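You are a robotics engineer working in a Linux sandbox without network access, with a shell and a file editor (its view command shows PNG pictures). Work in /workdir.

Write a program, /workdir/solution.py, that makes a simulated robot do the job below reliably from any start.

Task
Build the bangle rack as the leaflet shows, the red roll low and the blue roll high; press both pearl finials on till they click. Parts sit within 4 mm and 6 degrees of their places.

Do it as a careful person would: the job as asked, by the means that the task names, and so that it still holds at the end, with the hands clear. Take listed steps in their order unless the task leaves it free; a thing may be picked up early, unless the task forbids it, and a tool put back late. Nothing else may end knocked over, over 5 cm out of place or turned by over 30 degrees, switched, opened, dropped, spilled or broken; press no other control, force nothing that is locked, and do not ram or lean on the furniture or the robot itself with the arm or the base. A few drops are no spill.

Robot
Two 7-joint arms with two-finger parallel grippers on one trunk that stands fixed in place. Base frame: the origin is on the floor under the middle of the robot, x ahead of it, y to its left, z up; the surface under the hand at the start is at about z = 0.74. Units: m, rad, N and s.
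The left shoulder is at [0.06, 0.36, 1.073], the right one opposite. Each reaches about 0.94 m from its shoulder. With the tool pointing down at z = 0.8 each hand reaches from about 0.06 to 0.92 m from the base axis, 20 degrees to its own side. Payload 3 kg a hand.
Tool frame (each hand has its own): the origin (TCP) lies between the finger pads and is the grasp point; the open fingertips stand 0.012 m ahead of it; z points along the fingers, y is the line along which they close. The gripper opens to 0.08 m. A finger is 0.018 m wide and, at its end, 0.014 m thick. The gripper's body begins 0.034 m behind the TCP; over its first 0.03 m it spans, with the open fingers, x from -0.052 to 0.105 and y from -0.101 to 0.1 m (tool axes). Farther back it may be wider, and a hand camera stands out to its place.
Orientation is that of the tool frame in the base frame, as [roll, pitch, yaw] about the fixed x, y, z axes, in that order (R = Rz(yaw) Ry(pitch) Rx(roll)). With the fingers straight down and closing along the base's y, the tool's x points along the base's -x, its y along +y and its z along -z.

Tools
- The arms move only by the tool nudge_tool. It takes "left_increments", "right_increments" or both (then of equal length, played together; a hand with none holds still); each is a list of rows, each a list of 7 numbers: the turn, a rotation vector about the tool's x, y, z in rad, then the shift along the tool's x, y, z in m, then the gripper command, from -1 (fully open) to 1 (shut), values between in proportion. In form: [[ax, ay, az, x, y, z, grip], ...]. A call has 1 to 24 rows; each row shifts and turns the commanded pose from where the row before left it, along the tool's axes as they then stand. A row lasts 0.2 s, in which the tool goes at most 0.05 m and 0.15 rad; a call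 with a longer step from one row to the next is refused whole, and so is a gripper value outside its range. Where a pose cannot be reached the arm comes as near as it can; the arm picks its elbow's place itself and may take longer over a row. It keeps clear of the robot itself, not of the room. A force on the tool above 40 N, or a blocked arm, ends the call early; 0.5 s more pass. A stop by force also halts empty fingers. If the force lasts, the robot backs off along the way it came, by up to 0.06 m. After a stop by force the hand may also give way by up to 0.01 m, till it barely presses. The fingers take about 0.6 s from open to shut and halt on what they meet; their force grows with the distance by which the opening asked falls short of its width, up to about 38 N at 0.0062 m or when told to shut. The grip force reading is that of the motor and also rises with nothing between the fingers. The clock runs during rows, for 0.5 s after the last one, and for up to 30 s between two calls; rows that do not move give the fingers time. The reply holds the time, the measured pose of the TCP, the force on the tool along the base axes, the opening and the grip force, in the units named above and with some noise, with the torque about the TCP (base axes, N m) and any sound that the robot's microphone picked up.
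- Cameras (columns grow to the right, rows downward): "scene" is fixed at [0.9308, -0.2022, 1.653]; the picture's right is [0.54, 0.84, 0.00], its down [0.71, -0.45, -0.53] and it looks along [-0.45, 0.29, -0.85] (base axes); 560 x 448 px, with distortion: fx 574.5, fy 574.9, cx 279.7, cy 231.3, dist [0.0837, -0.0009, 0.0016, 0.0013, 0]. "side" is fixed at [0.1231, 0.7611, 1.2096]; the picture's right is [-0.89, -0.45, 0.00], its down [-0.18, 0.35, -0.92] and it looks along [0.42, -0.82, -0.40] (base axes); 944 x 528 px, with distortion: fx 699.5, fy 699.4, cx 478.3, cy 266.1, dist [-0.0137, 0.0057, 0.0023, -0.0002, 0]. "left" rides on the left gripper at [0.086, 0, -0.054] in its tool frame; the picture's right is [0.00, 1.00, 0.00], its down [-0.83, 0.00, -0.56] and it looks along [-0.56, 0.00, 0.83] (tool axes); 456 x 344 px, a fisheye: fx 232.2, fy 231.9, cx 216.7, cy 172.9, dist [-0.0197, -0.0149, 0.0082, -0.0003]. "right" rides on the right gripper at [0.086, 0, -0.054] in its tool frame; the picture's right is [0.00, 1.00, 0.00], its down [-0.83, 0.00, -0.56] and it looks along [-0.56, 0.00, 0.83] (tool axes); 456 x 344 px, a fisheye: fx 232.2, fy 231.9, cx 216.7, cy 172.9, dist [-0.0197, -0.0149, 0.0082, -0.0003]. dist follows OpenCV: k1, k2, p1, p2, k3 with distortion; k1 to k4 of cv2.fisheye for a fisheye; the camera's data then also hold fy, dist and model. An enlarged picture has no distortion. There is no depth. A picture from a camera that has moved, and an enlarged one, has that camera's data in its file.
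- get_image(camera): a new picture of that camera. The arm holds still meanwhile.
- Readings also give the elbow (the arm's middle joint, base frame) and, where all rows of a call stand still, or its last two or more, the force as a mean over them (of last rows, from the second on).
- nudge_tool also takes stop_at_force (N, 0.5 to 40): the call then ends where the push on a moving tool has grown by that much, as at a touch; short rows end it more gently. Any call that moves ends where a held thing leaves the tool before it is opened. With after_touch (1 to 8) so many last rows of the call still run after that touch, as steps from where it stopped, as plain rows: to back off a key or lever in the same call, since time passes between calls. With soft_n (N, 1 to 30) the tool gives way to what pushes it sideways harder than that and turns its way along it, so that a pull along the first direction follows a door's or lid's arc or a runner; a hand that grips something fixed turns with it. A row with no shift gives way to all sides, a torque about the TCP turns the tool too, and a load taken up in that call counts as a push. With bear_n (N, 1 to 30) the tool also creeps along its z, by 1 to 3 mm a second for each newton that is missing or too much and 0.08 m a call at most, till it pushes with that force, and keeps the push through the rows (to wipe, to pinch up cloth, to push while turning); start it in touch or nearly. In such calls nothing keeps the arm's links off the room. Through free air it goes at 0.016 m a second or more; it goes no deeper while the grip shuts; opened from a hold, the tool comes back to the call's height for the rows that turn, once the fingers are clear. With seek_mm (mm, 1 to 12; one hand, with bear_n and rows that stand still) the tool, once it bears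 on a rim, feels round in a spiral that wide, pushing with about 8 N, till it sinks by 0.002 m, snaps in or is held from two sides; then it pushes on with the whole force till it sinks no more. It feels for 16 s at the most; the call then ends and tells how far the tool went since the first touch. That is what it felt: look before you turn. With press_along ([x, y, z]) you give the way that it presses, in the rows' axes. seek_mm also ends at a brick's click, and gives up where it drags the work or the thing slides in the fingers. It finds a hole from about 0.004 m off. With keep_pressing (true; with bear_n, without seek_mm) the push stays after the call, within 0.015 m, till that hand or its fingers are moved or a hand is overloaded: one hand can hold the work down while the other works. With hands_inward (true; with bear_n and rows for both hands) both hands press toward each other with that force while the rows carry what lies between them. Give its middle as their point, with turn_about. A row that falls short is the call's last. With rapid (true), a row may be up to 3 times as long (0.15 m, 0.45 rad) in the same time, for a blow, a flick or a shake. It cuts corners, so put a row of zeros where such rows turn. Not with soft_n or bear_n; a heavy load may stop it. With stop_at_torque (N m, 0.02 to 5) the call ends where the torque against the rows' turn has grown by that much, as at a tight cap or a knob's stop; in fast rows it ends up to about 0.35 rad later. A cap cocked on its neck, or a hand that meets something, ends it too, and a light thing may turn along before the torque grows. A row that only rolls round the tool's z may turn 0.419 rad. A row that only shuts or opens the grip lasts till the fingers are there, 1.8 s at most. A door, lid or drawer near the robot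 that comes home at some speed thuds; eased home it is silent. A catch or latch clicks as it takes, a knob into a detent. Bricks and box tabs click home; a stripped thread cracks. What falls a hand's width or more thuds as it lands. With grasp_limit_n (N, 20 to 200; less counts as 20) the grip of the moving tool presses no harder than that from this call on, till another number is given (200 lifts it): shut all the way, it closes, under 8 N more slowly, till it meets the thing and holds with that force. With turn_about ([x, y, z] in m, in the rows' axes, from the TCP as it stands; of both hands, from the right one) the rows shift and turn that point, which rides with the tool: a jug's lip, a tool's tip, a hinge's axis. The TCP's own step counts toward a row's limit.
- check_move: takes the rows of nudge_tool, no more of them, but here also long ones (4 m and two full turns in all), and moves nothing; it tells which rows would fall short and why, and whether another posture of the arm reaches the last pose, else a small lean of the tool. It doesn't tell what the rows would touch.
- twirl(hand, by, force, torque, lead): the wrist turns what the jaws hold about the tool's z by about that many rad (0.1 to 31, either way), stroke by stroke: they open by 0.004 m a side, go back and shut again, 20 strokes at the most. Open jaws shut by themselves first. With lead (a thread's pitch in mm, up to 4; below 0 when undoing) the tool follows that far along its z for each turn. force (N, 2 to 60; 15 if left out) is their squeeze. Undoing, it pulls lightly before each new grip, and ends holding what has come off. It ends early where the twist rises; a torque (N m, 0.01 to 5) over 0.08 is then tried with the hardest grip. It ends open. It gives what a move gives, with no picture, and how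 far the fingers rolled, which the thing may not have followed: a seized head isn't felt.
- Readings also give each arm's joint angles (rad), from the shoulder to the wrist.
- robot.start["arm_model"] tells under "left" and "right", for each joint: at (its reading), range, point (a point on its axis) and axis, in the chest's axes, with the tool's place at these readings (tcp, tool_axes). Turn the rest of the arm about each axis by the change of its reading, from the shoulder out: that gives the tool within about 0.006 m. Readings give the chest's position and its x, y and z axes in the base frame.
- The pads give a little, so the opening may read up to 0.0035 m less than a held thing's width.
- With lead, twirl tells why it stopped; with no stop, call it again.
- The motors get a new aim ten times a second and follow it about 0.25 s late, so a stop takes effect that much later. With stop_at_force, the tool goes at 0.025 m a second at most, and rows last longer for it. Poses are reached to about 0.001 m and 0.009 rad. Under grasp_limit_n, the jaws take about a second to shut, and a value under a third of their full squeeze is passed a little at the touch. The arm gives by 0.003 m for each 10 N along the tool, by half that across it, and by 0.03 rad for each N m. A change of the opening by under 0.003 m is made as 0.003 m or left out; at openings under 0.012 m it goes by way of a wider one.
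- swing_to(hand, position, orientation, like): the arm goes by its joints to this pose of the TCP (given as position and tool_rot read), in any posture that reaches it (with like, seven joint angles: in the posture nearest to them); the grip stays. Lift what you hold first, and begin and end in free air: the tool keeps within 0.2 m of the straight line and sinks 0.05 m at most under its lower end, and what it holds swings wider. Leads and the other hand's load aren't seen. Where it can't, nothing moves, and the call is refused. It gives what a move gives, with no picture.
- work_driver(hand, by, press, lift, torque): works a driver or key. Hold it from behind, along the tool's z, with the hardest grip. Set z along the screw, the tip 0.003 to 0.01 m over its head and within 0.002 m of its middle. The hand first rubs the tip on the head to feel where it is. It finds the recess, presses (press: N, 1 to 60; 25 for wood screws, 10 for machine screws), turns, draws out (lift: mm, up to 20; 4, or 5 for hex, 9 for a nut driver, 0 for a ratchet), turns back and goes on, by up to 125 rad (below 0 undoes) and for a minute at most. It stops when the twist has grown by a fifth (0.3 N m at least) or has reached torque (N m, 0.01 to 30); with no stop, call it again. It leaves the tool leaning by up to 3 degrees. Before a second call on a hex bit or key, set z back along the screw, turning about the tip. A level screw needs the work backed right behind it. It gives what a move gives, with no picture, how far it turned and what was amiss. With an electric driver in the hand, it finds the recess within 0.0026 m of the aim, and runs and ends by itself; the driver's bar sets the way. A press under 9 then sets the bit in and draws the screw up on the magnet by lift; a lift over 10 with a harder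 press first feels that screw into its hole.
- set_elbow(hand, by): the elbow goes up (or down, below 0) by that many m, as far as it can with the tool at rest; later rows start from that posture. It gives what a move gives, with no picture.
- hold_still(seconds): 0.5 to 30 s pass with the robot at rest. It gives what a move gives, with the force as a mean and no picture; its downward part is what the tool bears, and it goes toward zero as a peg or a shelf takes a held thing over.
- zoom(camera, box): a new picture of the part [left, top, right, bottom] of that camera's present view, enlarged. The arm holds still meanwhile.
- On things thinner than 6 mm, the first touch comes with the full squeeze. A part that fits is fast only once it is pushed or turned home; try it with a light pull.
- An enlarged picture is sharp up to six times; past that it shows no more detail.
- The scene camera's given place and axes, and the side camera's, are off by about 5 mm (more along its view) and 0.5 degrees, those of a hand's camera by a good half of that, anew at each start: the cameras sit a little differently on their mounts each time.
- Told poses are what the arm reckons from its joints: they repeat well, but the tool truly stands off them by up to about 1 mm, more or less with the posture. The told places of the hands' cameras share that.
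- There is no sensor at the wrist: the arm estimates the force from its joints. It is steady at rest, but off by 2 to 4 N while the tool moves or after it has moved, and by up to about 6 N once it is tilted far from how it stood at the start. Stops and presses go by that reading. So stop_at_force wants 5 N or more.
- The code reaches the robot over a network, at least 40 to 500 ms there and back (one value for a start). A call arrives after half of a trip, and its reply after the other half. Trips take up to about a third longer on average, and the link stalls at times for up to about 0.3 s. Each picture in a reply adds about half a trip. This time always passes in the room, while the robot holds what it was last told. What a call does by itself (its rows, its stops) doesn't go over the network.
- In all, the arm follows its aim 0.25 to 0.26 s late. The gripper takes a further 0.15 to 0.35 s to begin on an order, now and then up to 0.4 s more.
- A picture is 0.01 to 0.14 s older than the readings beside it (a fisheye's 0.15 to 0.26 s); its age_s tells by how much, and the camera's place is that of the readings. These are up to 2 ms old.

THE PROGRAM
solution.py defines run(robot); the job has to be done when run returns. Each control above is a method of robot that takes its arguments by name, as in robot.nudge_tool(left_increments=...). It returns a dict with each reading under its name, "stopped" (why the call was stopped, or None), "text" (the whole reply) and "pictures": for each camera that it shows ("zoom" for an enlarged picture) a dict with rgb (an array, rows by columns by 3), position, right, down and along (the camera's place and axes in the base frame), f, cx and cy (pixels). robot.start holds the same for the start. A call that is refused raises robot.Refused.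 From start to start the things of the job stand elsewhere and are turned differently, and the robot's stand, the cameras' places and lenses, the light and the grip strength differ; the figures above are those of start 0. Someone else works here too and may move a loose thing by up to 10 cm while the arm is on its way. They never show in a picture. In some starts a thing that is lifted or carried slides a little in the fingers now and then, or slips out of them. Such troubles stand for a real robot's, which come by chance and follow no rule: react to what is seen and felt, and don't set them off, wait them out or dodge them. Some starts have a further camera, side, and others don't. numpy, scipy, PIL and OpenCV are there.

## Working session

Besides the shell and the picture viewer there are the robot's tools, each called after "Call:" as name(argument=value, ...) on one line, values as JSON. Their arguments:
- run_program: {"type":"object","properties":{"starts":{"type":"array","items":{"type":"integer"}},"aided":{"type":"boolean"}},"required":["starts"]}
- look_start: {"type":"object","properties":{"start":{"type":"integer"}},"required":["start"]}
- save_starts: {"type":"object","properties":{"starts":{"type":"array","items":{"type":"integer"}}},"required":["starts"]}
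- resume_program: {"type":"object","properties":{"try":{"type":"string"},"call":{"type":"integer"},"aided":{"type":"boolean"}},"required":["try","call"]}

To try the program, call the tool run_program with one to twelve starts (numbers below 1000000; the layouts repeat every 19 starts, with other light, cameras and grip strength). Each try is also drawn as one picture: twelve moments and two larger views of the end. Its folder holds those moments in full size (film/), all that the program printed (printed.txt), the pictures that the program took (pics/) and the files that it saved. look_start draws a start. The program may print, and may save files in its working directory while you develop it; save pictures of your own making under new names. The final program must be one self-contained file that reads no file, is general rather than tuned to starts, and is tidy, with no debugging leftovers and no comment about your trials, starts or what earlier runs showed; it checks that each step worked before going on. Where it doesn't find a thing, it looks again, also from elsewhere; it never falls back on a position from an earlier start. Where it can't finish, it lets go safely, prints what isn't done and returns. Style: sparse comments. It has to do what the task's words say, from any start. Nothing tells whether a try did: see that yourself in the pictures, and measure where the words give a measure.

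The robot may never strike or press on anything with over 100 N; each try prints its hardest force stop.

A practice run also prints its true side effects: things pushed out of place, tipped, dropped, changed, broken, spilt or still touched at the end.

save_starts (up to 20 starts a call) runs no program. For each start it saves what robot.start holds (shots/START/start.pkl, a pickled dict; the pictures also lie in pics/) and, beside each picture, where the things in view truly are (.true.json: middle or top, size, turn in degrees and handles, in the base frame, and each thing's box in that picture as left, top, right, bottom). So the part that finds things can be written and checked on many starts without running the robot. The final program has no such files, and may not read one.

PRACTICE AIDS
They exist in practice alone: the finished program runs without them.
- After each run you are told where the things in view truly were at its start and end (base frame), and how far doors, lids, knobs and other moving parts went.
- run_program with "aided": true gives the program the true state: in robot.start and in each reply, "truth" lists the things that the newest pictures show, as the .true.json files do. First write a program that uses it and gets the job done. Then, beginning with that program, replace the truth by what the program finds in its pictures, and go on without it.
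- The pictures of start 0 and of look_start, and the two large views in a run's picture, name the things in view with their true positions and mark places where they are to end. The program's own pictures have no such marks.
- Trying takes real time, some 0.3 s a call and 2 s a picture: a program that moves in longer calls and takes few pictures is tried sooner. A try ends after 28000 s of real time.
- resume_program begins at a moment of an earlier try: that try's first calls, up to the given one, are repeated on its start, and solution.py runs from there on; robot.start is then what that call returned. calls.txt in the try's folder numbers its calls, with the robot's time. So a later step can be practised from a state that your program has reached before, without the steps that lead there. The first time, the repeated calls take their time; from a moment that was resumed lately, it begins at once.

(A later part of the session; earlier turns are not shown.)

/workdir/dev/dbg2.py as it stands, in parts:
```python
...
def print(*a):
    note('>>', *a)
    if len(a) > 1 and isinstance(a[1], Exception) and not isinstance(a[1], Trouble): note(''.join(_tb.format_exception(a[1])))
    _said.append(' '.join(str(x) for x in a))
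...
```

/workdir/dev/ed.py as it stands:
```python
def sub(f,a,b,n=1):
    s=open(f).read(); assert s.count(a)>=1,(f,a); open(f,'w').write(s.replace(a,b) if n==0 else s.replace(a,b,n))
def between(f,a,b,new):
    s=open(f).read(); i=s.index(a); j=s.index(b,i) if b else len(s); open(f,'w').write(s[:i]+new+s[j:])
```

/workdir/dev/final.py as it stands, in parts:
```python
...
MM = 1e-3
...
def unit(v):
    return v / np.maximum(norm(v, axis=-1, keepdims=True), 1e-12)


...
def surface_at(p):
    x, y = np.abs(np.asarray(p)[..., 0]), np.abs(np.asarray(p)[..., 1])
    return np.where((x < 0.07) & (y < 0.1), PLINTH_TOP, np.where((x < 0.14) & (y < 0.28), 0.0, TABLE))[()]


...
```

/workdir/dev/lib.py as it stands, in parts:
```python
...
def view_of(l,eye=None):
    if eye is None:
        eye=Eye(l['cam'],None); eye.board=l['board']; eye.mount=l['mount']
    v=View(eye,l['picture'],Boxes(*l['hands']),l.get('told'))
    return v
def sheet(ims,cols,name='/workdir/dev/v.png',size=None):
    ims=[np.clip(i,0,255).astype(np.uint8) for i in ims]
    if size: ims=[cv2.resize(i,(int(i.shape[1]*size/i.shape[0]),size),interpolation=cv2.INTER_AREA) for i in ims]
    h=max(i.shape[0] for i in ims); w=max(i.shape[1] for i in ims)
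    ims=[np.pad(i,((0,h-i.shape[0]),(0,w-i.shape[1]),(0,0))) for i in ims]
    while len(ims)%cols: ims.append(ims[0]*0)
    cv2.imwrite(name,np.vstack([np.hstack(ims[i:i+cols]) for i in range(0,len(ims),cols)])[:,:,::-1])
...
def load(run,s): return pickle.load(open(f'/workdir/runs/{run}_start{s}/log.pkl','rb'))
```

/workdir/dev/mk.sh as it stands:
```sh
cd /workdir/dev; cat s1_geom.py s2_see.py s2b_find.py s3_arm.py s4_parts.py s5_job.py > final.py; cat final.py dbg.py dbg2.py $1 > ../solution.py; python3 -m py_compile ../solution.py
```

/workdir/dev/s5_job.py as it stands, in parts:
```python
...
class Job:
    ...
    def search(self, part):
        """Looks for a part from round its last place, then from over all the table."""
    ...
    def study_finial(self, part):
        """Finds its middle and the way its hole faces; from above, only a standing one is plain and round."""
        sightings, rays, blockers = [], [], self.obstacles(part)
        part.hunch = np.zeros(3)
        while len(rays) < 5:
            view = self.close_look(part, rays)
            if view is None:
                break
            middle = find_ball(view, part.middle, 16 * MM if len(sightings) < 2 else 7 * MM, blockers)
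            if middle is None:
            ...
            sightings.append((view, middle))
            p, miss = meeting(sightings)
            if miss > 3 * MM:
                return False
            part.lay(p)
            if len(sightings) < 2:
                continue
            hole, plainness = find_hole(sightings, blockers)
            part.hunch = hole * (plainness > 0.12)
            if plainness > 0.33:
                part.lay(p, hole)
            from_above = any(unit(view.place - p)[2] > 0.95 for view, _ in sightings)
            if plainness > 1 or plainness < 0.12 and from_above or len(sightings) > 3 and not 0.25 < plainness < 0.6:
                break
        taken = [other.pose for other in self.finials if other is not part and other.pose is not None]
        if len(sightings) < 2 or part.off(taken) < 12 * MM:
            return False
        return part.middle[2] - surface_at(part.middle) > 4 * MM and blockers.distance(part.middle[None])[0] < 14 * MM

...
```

```bash
cd /workdir/runs; python3 - <<'EOF'
import glob,re,numpy as np
R=[]
for f in sorted(glob.glob('02[1-5]*/notes.txt')+glob.glob('01[6-9]*/notes.txt')):
    hs=[]
    for l in open(f):
        m=re.search(r'hole n(\d) tilt (\d+) dark (\S+) h (\S+) miss (\S+)',l)
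        if m: hs.append([float(x) for x in m.groups()]); continue
        if 'study_finial' in l:
            m=re.search(r'True.* tilt (\d+) hole (\S+)',l)
            if m and hs and hs[0][3]<12: R.append((int(m.group(1)),float(m.group(2)),hs,f[:12]))
            hs=[]
up=np.array([r[2][0] for r in R if r[0]<10]); ti=[r for r in R if r[0]>=10]
print(len(up),'upright h',np.percentile(up[:,3],[0,5,25,50,75,90,95,99,100]),'dark',np.percentile(up[:,2],[50,75,90,95,99,100]))
for r in sorted(ti,key=lambda r:r[2][0][2])[:22]: print(r)
print([r for r in R if r[0]<10 and r[1]>10])
EOF
cd ../dev; python3 - <<'EOF'
from lib import *
L=load('026',1008)
sheet([view_of(L[i]).rgb for i in (66,67,68,69,70,72,84,85)],4,size=300)
EOF
```

```text
309 upright h [ 6.3  7.2  7.8  8.1  8.4  8.6  8.8  9.  11.8] dark [0.      0.      0.0476  0.1266  0.51728 0.593  ]
(15, 0.0, [[2.0, 126.0, 0.0, 9.1, 0.1]], '016_start17/')
(15, 0.0, [[2.0, 122.0, 0.0, 9.4, 0.2]], '016_start17/')
(15, 0.0, [[2.0, 121.0, 0.0, 9.2, 0.2]], '017_start17/')
(15, 0.0, [[2.0, 120.0, 0.0, 9.0, 0.4]], '017_start17/')
(15, 0.0, [[2.0, 108.0, 0.0, 9.4, 0.3]], '024_start17/')
(15, 0.0, [[2.0, 108.0, 0.0, 9.0, 0.3]], '024_start17/')
(13, 0.0, [[2.0, 62.0, 0.002, 9.1, 0.1]], '016_start17/')
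(13, 0.0, [[2.0, 63.0, 0.003, 9.2, 0.2]], '016_start17/')
(13, 0.0, [[2.0, 63.0, 0.003, 9.1, 0.1]], '016_start17/')
(13, 0.0, [[2.0, 63.0, 0.009, 9.0, 0.2]], '016_start17/')
(13, 0.0, [[2.0, 66.0, 0.011, 9.0, 0.3]], '016_start17/')
(13, 0.0, [[2.0, 66.0, 0.011, 9.0, 0.2]], '016_start17/')
(13, 0.0, [[2.0, 66.0, 0.016, 9.2, 0.4]], '016_start17/')
(77, 78.0, [[2.0, 76.0, 0.137, 8.8, 0.2], [3.0, 76.0, 0.95, 8.7, 0.2], [4.0, 56.0, 0.811, 8.7, 0.2]], '024_start15/')
(77, 0.0, [[2.0, 75.0, 0.303, 9.4, 0.8]], '016_start6/n')
(77, 0.0, [[2.0, 75.0, 0.352, 9.3, 0.6]], '016_start6/n')
(77, 0.0, [[2.0, 75.0, 0.368, 9.1, 0.5]], '016_start6/n')
(80, 78.0, [[2.0, 78.0, 0.467, 8.5, 0.4], [3.0, 77.0, 0.915, 8.6, 0.4], [4.0, 78.0, 1.801, 8.5, 0.5]], '025_start10/')
(80, 78.0, [[2.0, 78.0, 0.568, 9.0, 0.3], [3.0, 78.0, 0.697, 8.8, 0.5], [4.0, 78.0, 1.697, 9.2, 0.6]], '017_start1/n')
(80, 78.0, [[2.0, 79.0, 0.595, 9.1, 0.7], [3.0, 79.0, 1.056, 8.8, 0.8]], '025_start18/')
(77, 78.0, [[2.0, 74.0, 0.623, 9.7, 0.2], [3.0, 75.0, 0.91, 9.1, 0.4], [4.0, 75.0, 1.014, 9.2, 0.4]], '021_start11/')
(80, 78.0, [[2.0, 80.0, 0.658, 9.3, 0.5], [3.0, 78.0, 0.927, 9.1, 0.7], [4.0, 78.0, 0.745, 9.0, 0.8]], '024_start18/')
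[(0, 78.0, [[2.0, 79.0, 0.373, 7.8, 0.1], [3.0, 79.0, 0.373, 7.8, 0.2], [4.0, 79.0, 0.373, 7.8, 0.2], [5.0, 79.0, 0.373, 7.8, 0.2]], '017_start171'), (0, 78.0, [[2.0, 87.0, 0.578, 7.9, 0.6], [3.0, 87.0, 0.578, 8.0, 0.6], [4.0, 87.0, 0.578, 8.1, 0.7], [5.0, 87.0, 0.578, 8.0, 0.9]], '017_start190')]
```

View /workdir/dev/v.png

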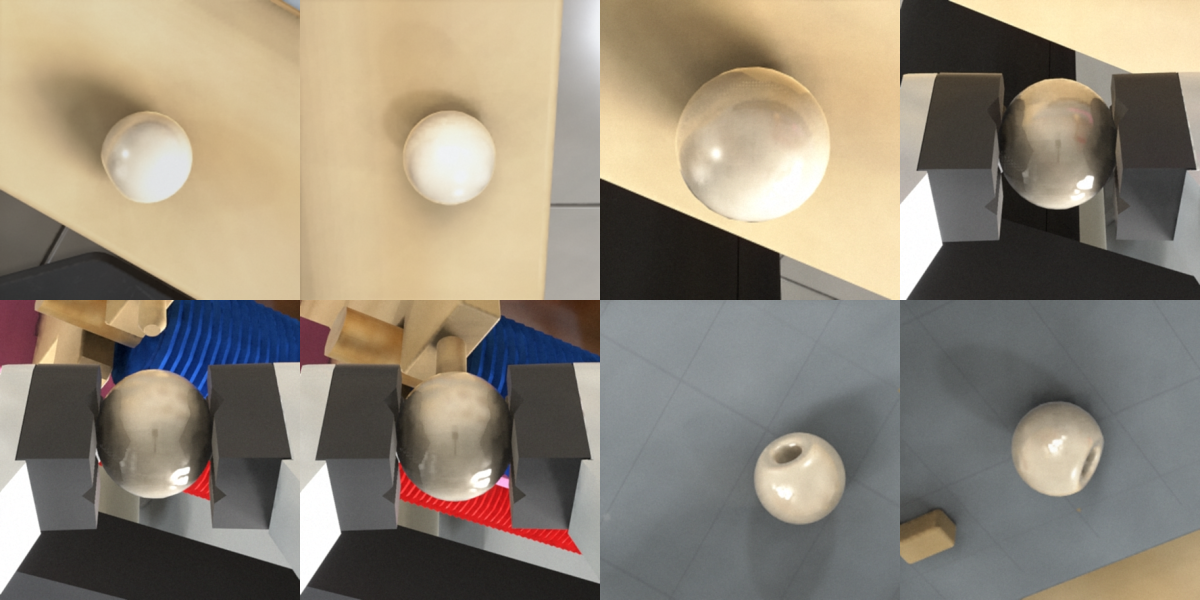

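```bash
cd /workdir/dev; cat > e7.py <<'EOF'
from ed import *
f='s5_job.py'
sub(f,'''            part.hunch = hole * (plainness > 0.12)
''','''            low = p[2] - surface_at(p) < 8.7 * MM
            part.hunch = hole * (plainness > (0.12 if low else 0.04))
''')
sub(f,'''            from_above = any(unit(view.place - p)[2] > 0.95 for view, _ in sightings)
            if plainness > 1 or plainness < 0.12 and from_above or len(sightings) > 3 and not 0.25 < plainness < 0.6:
''','''            stands = low and plainness < 0.12 and any(unit(view.place - p)[2] > 0.95 for view, _ in sightings)
            if stands or plainness > 1 or len(sightings) > 3 and not 0.25 < plainness < 0.6:
''')
sub(f,'''from above, only a standing one is plain and round.''','''a standing one is low and, from above, plain and round.''')
EOF
python3 e7.py; sh mk.sh; awk 'length>120{print FILENAME":"FNR": "length": "$0}' final.py
```

```text
(no output)
```

Call:
run_program(starts=[1012,1013,1014,1015,1016,1017,1018,1027,1024,1019,1020,1021])

```text
start 1012: the program ran to its end; ended at 661 s after 424 calls; force stops 0; side effects: none; picture: runs/027_start1012/film.png
truly, at the start (base frame, m): rack end middle [0.533, 0.14, 0.822], turned -90.0 degrees; rack end middle [0.523, -0.16, 0.822], turned 90.0 degrees; tie rail middle [0.378, -0.01, 0.766], turned -90.0 degrees; bangle roll middle [0.508, 0.225, 0.77], turned 0.0 degrees; bangle roll middle [0.48, -0.302, 0.765], turned -104.0 degrees; pearl finial middle [0.489, 0.171, 0.76], turned -12.0 degrees; pearl finial middle [0.602, -0.062, 0.76], turned -116.0 degrees; bangle rack leaflet middle [0.779, -0.084, 0.873], turned -80.0 degrees; rack plinth middle [0.488, -0.01, 0.763], turned -90.0 degrees; grey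 work board middle [0.488, -0.01, 0.755], turned -90.0 degrees
truly, at the end (base frame, m): rack end middle [0.493, 0.065, 0.827], turned -90.0 degrees; rack end middle [0.493, -0.085, 0.826], turned -90.0 degrees; tie rail middle [0.489, -0.01, 0.855], turned -90.0 degrees; bangle roll middle [0.446, -0.01, 0.839], turned -90.0 degrees; bangle roll middle [0.531, -0.01, 0.879], turned -90.0 degrees; pearl finial middle [0.548, 0.065, 0.897], turned -89.0 degrees; pearl finial middle [0.548, -0.085, 0.897], turned -108.0 degrees
the rack is built

start 1013: the program ran to its end; ended at 838 s after 526 calls; force stops 0; side effects: none; picture: runs/027_start1013/film.png
truly, at the start (base frame, m): rack end middle [0.633, 0.19, 0.822], turned -90.0 degrees; rack end middle [0.623, -0.11, 0.822], turned 90.0 degrees; tie rail middle [0.478, 0.04, 0.766], turned -90.0 degrees; bangle roll middle [0.509, 0.25, 0.767], turned 97.0 degrees; bangle roll middle [0.614, -0.235, 0.767], turned -105.0 degrees; pearl finial middle [0.459, 0.278, 0.76], turned 4.0 degrees; pearl finial middle [0.424, -0.214, 0.748], turned 51.0 degrees; rack plinth middle [0.588, 0.04, 0.763], turned -90.0 degrees; grey work board middle [0.588, 0.04, 0.755], turned -90.0 degrees; bangle rack leaflet middle [0.877, -0.069, 0.873], turned -101.0 degrees
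truly, at the end (base frame, m): rack end middle [0.593, 0.115, 0.826], turned -90.0 degrees; rack end middle [0.593, -0.034, 0.826], turned -90.0 degrees; tie rail middle [0.589, 0.041, 0.855], turned -90.0 degrees; bangle roll middle [0.547, 0.04, 0.839], turned 90.0 degrees; bangle roll middle [0.631, 0.042, 0.879], turned -90.0 degrees; pearl finial middle [0.648, 0.115, 0.898], turned 5.0 degrees; pearl finial middle [0.648, -0.034, 0.897], turned 1.0 degrees
trouble: the finial is not seen where it lay | the rack is built

start 1014: the program ran to its end; ended at 688 s after 406 calls; force stops 0; side effects: none; picture: runs/027_start1014/film.png
truly, at the start (base frame, m): rack end middle [0.533, 0.19, 0.822], turned -90.0 degrees; rack end middle [0.523, -0.11, 0.822], turned 90.0 degrees; tie rail middle [0.378, 0.04, 0.766], turned -90.0 degrees; bangle roll middle [0.433, 0.398, 0.756], turned -109.0 degrees; bangle roll middle [0.424, -0.206, 0.77], turned -161.0 degrees; pearl finial middle [0.364, -0.113, 0.76], turned 97.0 degrees; pearl finial middle [0.612, -0.136, 0.76], turned -108.0 degrees; bangle rack leaflet middle [0.781, 0.081, 0.873], turned -88.0 degrees; rack plinth middle [0.488, 0.04, 0.763], turned -90.0 degrees; grey work board middle [0.488, 0.04, 0.755], turned -90.0 degrees
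truly, at the end (base frame, m): rack end middle [0.493, 0.115, 0.827], turned -90.0 degrees; rack end middle [0.493, -0.035, 0.826], turned -90.0 degrees; tie rail middle [0.489, 0.04, 0.855], turned -90.0 degrees; bangle roll middle [0.447, 0.04, 0.839], turned -90.0 degrees; bangle roll middle [0.53, 0.04, 0.879], turned -90.0 degrees; pearl finial middle [0.548, -0.035, 0.897], turned 97.0 degrees; pearl finial middle [0.548, 0.115, 0.897], turned -112.0 degrees
the rack is built

start 1015: the program ran to its end; ended at 673 s after 450 calls; force stops 0; side effects: none; picture: runs/027_start1015/film.png
truly, at the start (base frame, m): rack end middle [0.683, 0.09, 0.822], turned -90.0 degrees; rack end middle [0.673, -0.21, 0.822], turned 90.0 degrees; tie rail middle [0.528, -0.06, 0.766], turned -90.0 degrees; bangle roll middle [0.517, 0.37, 0.755], turned -153.0 degrees; bangle roll middle [0.523, -0.324, 0.767], turned 76.0 degrees; pearl finial middle [0.5, -0.044, 0.76], turned 39.0 degrees; pearl finial middle [0.765, -0.252, 0.76], turned 128.0 degrees; rack plinth middle [0.638, -0.06, 0.763], turned -90.0 degrees; grey work board middle [0.638, -0.06, 0.755], turned -90.0 degrees
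truly, at the end (base frame, m): rack end middle [0.643, 0.015, 0.827], turned -90.0 degrees; rack end middle [0.644, -0.135, 0.826], turned -90.0 degrees; tie rail middle [0.639, -0.06, 0.855], turned -90.0 degrees; bangle roll middle [0.596, -0.06, 0.839], turned -90.0 degrees; bangle roll middle [0.68, -0.06, 0.879], turned 90.0 degrees; pearl finial middle [0.698, 0.015, 0.897], turned 53.0 degrees; pearl finial middle [0.699, -0.135, 0.897], turned 129.0 degrees
trouble: the right hand was stopped: stopped in row 9 (right hand): th | the rack is built

start 1016: the program ran to its end; ended at 772 s after 447 calls; force stops 0; side effects: none; picture: runs/027_start1016/film.png
truly, at the start (base frame, m): rack end middle [0.583, 0.19, 0.822], turned -90.0 degrees; rack end middle [0.573, -0.11, 0.822], turned 90.0 degrees; tie rail middle [0.428, 0.04, 0.766], turned -90.0 degrees; bangle roll middle [0.626, 0.418, 0.755], turned -61.0 degrees; bangle roll middle [0.649, 0.036, 0.767], turned -88.0 degrees; pearl finial middle [0.407, -0.092, 0.76], turned -139.0 degrees; pearl finial middle [0.531, -0.177, 0.76], turned 15.0 degrees; rack plinth middle [0.538, 0.04, 0.763], turned -90.0 degrees; grey work board middle [0.538, 0.04, 0.755], turned -90.0 degrees; bangle rack leaflet middle [0.826, 0.091, 0.873], turned -97.0 degrees
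truly, at the end (base frame, m): rack end middle [0.543, 0.115, 0.826], turned -90.0 degrees; rack end middle [0.543, -0.035, 0.827], turned -90.0 degrees; tie rail middle [0.539, 0.04, 0.855], turned -90.0 degrees; bangle roll middle [0.496, 0.039, 0.839], turned -90.0 degrees; bangle roll middle [0.58, 0.04, 0.879], turned -90.0 degrees; pearl finial middle [0.598, 0.115, 0.897], turned -125.0 degrees; pearl finial middle [0.598, -0.035, 0.897], turned 6.0 degrees
the rack is built

start 1017: the program ran to its end; ended at 755 s after 424 calls; force stops 0; side effects: none; picture: runs/027_start1017/film.png
truly, at the start (base frame, m): rack end middle [0.633, 0.09, 0.822], turned -90.0 degrees; rack end middle [0.623, -0.21, 0.822], turned 90.0 degrees; tie rail middle [0.478, -0.06, 0.766], turned -90.0 degrees; bangle roll middle [0.596, 0.193, 0.767], turned 137.0 degrees; bangle roll middle [0.519, -0.309, 0.767], turned -25.0 degrees; pearl finial middle [0.449, 0.133, 0.76], turned 142.0 degrees; pearl finial middle [0.463, -0.182, 0.76], turned 50.0 degrees; rack plinth middle [0.588, -0.06, 0.763], turned -90.0 degrees; grey work board middle [0.588, -0.06, 0.755], turned -90.0 degrees; bangle rack leaflet middle [0.897, -0.072, 0.873], turned -88.0 degrees
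truly, at the end (base frame, m): rack end middle [0.593, 0.015, 0.826], turned -90.0 degrees; rack end middle [0.593, -0.134, 0.827], turned -90.0 degrees; tie rail middle [0.588, -0.059, 0.855], turned -90.0 degrees; bangle roll middle [0.547, -0.061, 0.839], turned 90.0 degrees; bangle roll middle [0.631, -0.06, 0.879], turned -90.0 degrees; pearl finial middle [0.648, 0.015, 0.897], turned 141.0 degrees; pearl finial middle [0.648, -0.134, 0.897], turned 37.0 degrees
the rack is built

start 1018: the program ran to its end; ended at 833 s after 471 calls; force stops 0; side effects: none; picture: runs/027_start1018/film.png
truly, at the start (base frame, m): rack end middle [0.533, 0.14, 0.822], turned -90.0 degrees; rack end middle [0.523, -0.16, 0.822], turned 90.0 degrees; tie rail middle [0.378, -0.01, 0.766], turned -90.0 degrees; bangle roll middle [0.555, 0.172, 0.767], turned 0.0 degrees; bangle roll middle [0.607, -0.019, 0.767], turned 87.0 degrees; pearl finial middle [0.491, 0.296, 0.748], turned 59.0 degrees; pearl finial middle [0.431, -0.184, 0.76], turned -152.0 degrees; rack plinth middle [0.488, -0.01, 0.763], turned -90.0 degrees; bangle rack leaflet middle [0.801, 0.027, 0.873], turned -84.0 degrees; grey work board middle [0.488, -0.01, 0.755], turned -90.0 degrees
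truly, at the end (base frame, m): rack end middle [0.493, 0.065, 0.826], turned -90.0 degrees; rack end middle [0.493, -0.085, 0.826], turned -90.0 degrees; tie rail middle [0.488, -0.01, 0.855], turned -90.0 degrees; bangle roll middle [0.446, -0.011, 0.839], turned -90.0 degrees; bangle roll middle [0.53, -0.009, 0.879], turned 90.0 degrees; pearl finial middle [0.548, 0.065, 0.897], turned 24.0 degrees; pearl finial middle [0.548, -0.085, 0.897], turned -123.0 degrees
the rack is built

start 1027: the program ran to its end; ended at 729 s after 429 calls; force stops 0; side effects: none; picture: runs/027_start1027/film.png
truly, at the start (base frame, m): rack end middle [0.583, 0.19, 0.822], turned -90.0 degrees; rack end middle [0.573, -0.11, 0.822], turned 90.0 degrees; tie rail middle [0.428, 0.04, 0.766], turned -90.0 degrees; bangle roll middle [0.523, 0.307, 0.767], turned 7.0 degrees; bangle roll middle [0.528, -0.17, 0.767], turned -13.0 degrees; pearl finial middle [0.664, 0.236, 0.76], turned -129.0 degrees; pearl finial middle [0.36, 0.125, 0.749], turned 56.0 degrees; rack plinth middle [0.538, 0.04, 0.763], turned -90.0 degrees; grey work board middle [0.538, 0.04, 0.755], turned -90.0 degrees; bangle rack leaflet middle [0.804, 0.103, 0.873], turned -88.0 degrees
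truly, at the end (base frame, m): rack end middle [0.543, 0.115, 0.826], turned -90.0 degrees; rack end middle [0.543, -0.035, 0.826], turned -90.0 degrees; tie rail middle [0.539, 0.04, 0.855], turned -90.0 degrees; bangle roll middle [0.496, 0.04, 0.839], turned -90.0 degrees; bangle roll middle [0.58, 0.04, 0.879], turned -90.0 degrees; pearl finial middle [0.598, 0.115, 0.897], turned -116.0 degrees; pearl finial middle [0.598, -0.035, 0.897], turned -81.0 degrees
trouble: the finial is not seen where it lay | the rack is built

start 1024: the program ran to its end; ended at 707 s after 460 calls; force stops 0; side effects: none; picture: runs/027_start1024/film.png
truly, at the start (base frame, m): rack end middle [0.683, 0.19, 0.822], turned -90.0 degrees; rack end middle [0.673, -0.11, 0.822], turned 90.0 degrees; tie rail middle [0.528, 0.04, 0.766], turned -90.0 degrees; bangle roll middle [0.711, 0.314, 0.767], turned 155.0 degrees; bangle roll middle [0.639, -0.354, 0.755], turned 155.0 degrees; pearl finial middle [0.787, 0.128, 0.749], turned -157.0 degrees; pearl finial middle [0.76, 0.007, 0.76], turned 151.0 degrees; rack plinth middle [0.638, 0.04, 0.763], turned -90.0 degrees; grey work board middle [0.638, 0.04, 0.755], turned -90.0 degrees
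truly, at the end (base frame, m): rack end middle [0.643, 0.115, 0.826], turned -90.0 degrees; rack end middle [0.643, -0.035, 0.826], turned -90.0 degrees; tie rail middle [0.639, 0.04, 0.855], turned -90.0 degrees; bangle roll middle [0.597, 0.042, 0.839], turned 90.0 degrees; bangle roll middle [0.68, 0.04, 0.879], turned 90.0 degrees; pearl finial middle [0.698, 0.115, 0.897], turned -155.0 degrees; pearl finial middle [0.698, -0.035, 0.897], turned 151.0 degrees
the rack is built

start 1019: the program ran to its end; ended at 741 s after 488 calls; force stops 1, the hardest at 40 N; side effects: none; picture: runs/027_start1019/film.png
truly, at the start (base frame, m): rack end middle [0.483, 0.19, 0.822], turned -90.0 degrees; rack end middle [0.473, -0.11, 0.822], turned 90.0 degrees; tie rail middle [0.328, 0.04, 0.766], turned -90.0 degrees; bangle roll middle [0.476, 0.242, 0.767], turned -175.0 degrees; bangle roll middle [0.485, -0.149, 0.767], turned 169.0 degrees; pearl finial middle [0.541, 0.077, 0.76], turned 31.0 degrees; pearl finial middle [0.244, -0.124, 0.748], turned 98.0 degrees; rack plinth middle [0.438, 0.04, 0.763], turned -90.0 degrees; grey work board middle [0.438, 0.04, 0.755], turned -90.0 degrees; bangle rack leaflet middle [0.714, -0.011, 0.873], turned -84.0 degrees
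truly, at the end (base frame, m): rack end middle [0.443, 0.115, 0.827], turned -90.0 degrees; rack end middle [0.444, -0.035, 0.826], turned -90.0 degrees; tie rail middle [0.439, 0.04, 0.855], turned -90.0 degrees; bangle roll middle [0.397, 0.041, 0.839], turned 90.0 degrees; bangle roll middle [0.481, 0.038, 0.879], turned 90.0 degrees; pearl finial middle [0.498, 0.115, 0.897], turned 35.0 degrees; pearl finial middle [0.499, -0.035, 0.897], turned -159.0 degrees
the rack is built

start 1020: the program ran to its end; ended at 582 s after 377 calls; force stops 0; side effects: none; picture: runs/027_start1020/film.png
truly, at the start (base frame, m): rack end middle [0.633, 0.09, 0.822], turned -90.0 degrees; rack end middle [0.623, -0.21, 0.822], turned 90.0 degrees; tie rail middle [0.478, -0.06, 0.766], turned -90.0 degrees; bangle roll middle [0.573, 0.136, 0.767], turned 167.0 degrees; bangle roll middle [0.532, -0.26, 0.767], turned -169.0 degrees; pearl finial middle [0.706, -0.032, 0.76], turned 39.0 degrees; pearl finial middle [0.655, -0.337, 0.76], turned 154.0 degrees; rack plinth middle [0.588, -0.06, 0.763], turned -90.0 degrees; grey work board middle [0.588, -0.06, 0.755], turned -90.0 degrees; bangle rack leaflet middle [0.9, -0.121, 0.873], turned -86.0 degrees
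truly, at the end (base frame, m): rack end middle [0.593, 0.015, 0.827], turned -90.0 degrees; rack end middle [0.593, -0.135, 0.826], turned -90.0 degrees; tie rail middle [0.589, -0.06, 0.855], turned -90.0 degrees; bangle roll middle [0.547, -0.06, 0.839], turned 90.0 degrees; bangle roll middle [0.63, -0.059, 0.879], turned -90.0 degrees; pearl finial middle [0.648, 0.015, 0.897], turned 51.0 degrees; pearl finial middle [0.648, -0.135, 0.897], turned 171.0 degrees
the rack is built

start 1021: the program ran to its end; ended at 691 s after 388 calls; force stops 0; side effects: none; picture: runs/027_start1021/film.png
truly, at the start (base frame, m): rack end middle [0.583, 0.09, 0.822], turned -90.0 degrees; rack end middle [0.573, -0.21, 0.822], turned 90.0 degrees; tie rail middle [0.428, -0.06, 0.766], turned -90.0 degrees; bangle roll middle [0.436, 0.142, 0.767], turned -177.0 degrees; bangle roll middle [0.528, -0.354, 0.765], turned 82.0 degrees; pearl finial middle [0.403, 0.004, 0.76], turned 177.0 degrees; pearl finial middle [0.422, -0.18, 0.76], turned -72.0 degrees; rack plinth middle [0.538, -0.06, 0.763], turned -90.0 degrees; grey work board middle [0.538, -0.06, 0.755], turned -90.0 degrees; bangle rack leaflet middle [0.855, -0.056, 0.873], turned -106.0 degrees
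truly, at the end (base frame, m): rack end middle [0.543, 0.015, 0.826], turned -90.0 degrees; rack end middle [0.543, -0.135, 0.826], turned -90.0 degrees; tie rail middle [0.538, -0.06, 0.855], turned -90.0 degrees; bangle roll middle [0.496, -0.06, 0.839], turned -90.0 degrees; bangle roll middle [0.58, -0.06, 0.879], turned 90.0 degrees; pearl finial middle [0.598, 0.015, 0.897], turned -169.0 degrees; pearl finial middle [0.598, -0.135, 0.897], turned -87.0 degrees
the rack is built
```

```bash
cd /workdir; grep -B8 -A6 stopped runs/027_start1019/notes.txt | cut -c1-260 | head -80; echo ----; grep snap runs/027_start1013/notes.txt | cut -c1-200; wc dev/final.py; ls runs | tail -5
```

```text
#24 t34 touch True tool [ 0.2  0.1 34.3] F [-0.2  0.5  0.5]
#26 t37 calibrate left sh 0.98 board [438.   40.4 752.2] [ 0. -0.  3.]
   #54 nudge_tool ['stopped in row 14 (right hand): the force on the tool passed its limit at 40 N (the readings are from after the stop); the commanded pose is now the measured one']
#55 t77 touch True tool [ 0.2 -0.2 35.5] F [-0.4  0.7 -0.2]
#57 t80 calibrate right sh 0.98 board [437.8  40.7 752.6] [ 0. -0. -1.]
#65 t89 spot True left end L16 sh 0.41 
#65 t89 spot True right end L16 sh 0.90 
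#65 t89 spot True tie rail L16 sh 0.84  cpu2.5
#65 t89 spot True red roll L16 sh 0.83  cpu3.0
--
#462 t706 confirm finial L94 sh 0.19 
#464 t710 touch False tool [ 48.9 388.9   1.3] F [0.5 0.4 0.9]
#468 t713 check_hold finial L95 sh 0.21  tool [ 49.  389.   30.6] F [-0.3  0.6  0.5] w 0.0172 grip [0.  0.2 6. ]
#469 t718 bring [ 60.  75. 144.] [0. 0. 0.]
#471 t720 check_hold finial L96 sh 0.48  tool [ 61.3  74.4 172.8] F [-1.1  0.4  0.4] w 0.0172 grip [0.1 0.3 5.9]
#472 t720 seen_goal L97 sh 0.95 shift [ 0.1  0.6 -0.1]
#476 t726 touch True tool [ 60.7  75.1 151.3] F [0.  0.5 0.8]
#478 t727 check_hold finial L98 sh 0.35  tool [ 60.7  75.  151.4] F [0.3 0.7 0.6] w 0.0172 grip [0.3 0.3 5.6]
   #480 nudge_tool ['heard: snap', 'stopped in row 5 (left hand): TOUCH']
#480 t730 push True tool [ 61.7  74.6 150.3] F [-1.4 -1.1  2.6]
#482 t733 mount done True
#487 t738 inspect [np.True_, np.True_, np.True_, np.True_, np.True_, np.True_, np.True_]
#487 t738 recover 
>> the rack is built
maxrss 303 cpu 47
----
   #369 nudge_tool ['heard: snap']
   #518 nudge_tool ['heard: snap']
  2281  13957 106646 dev/final.py
027_start1019
027_start1020
027_start1021
027_start1024
027_start1027
```

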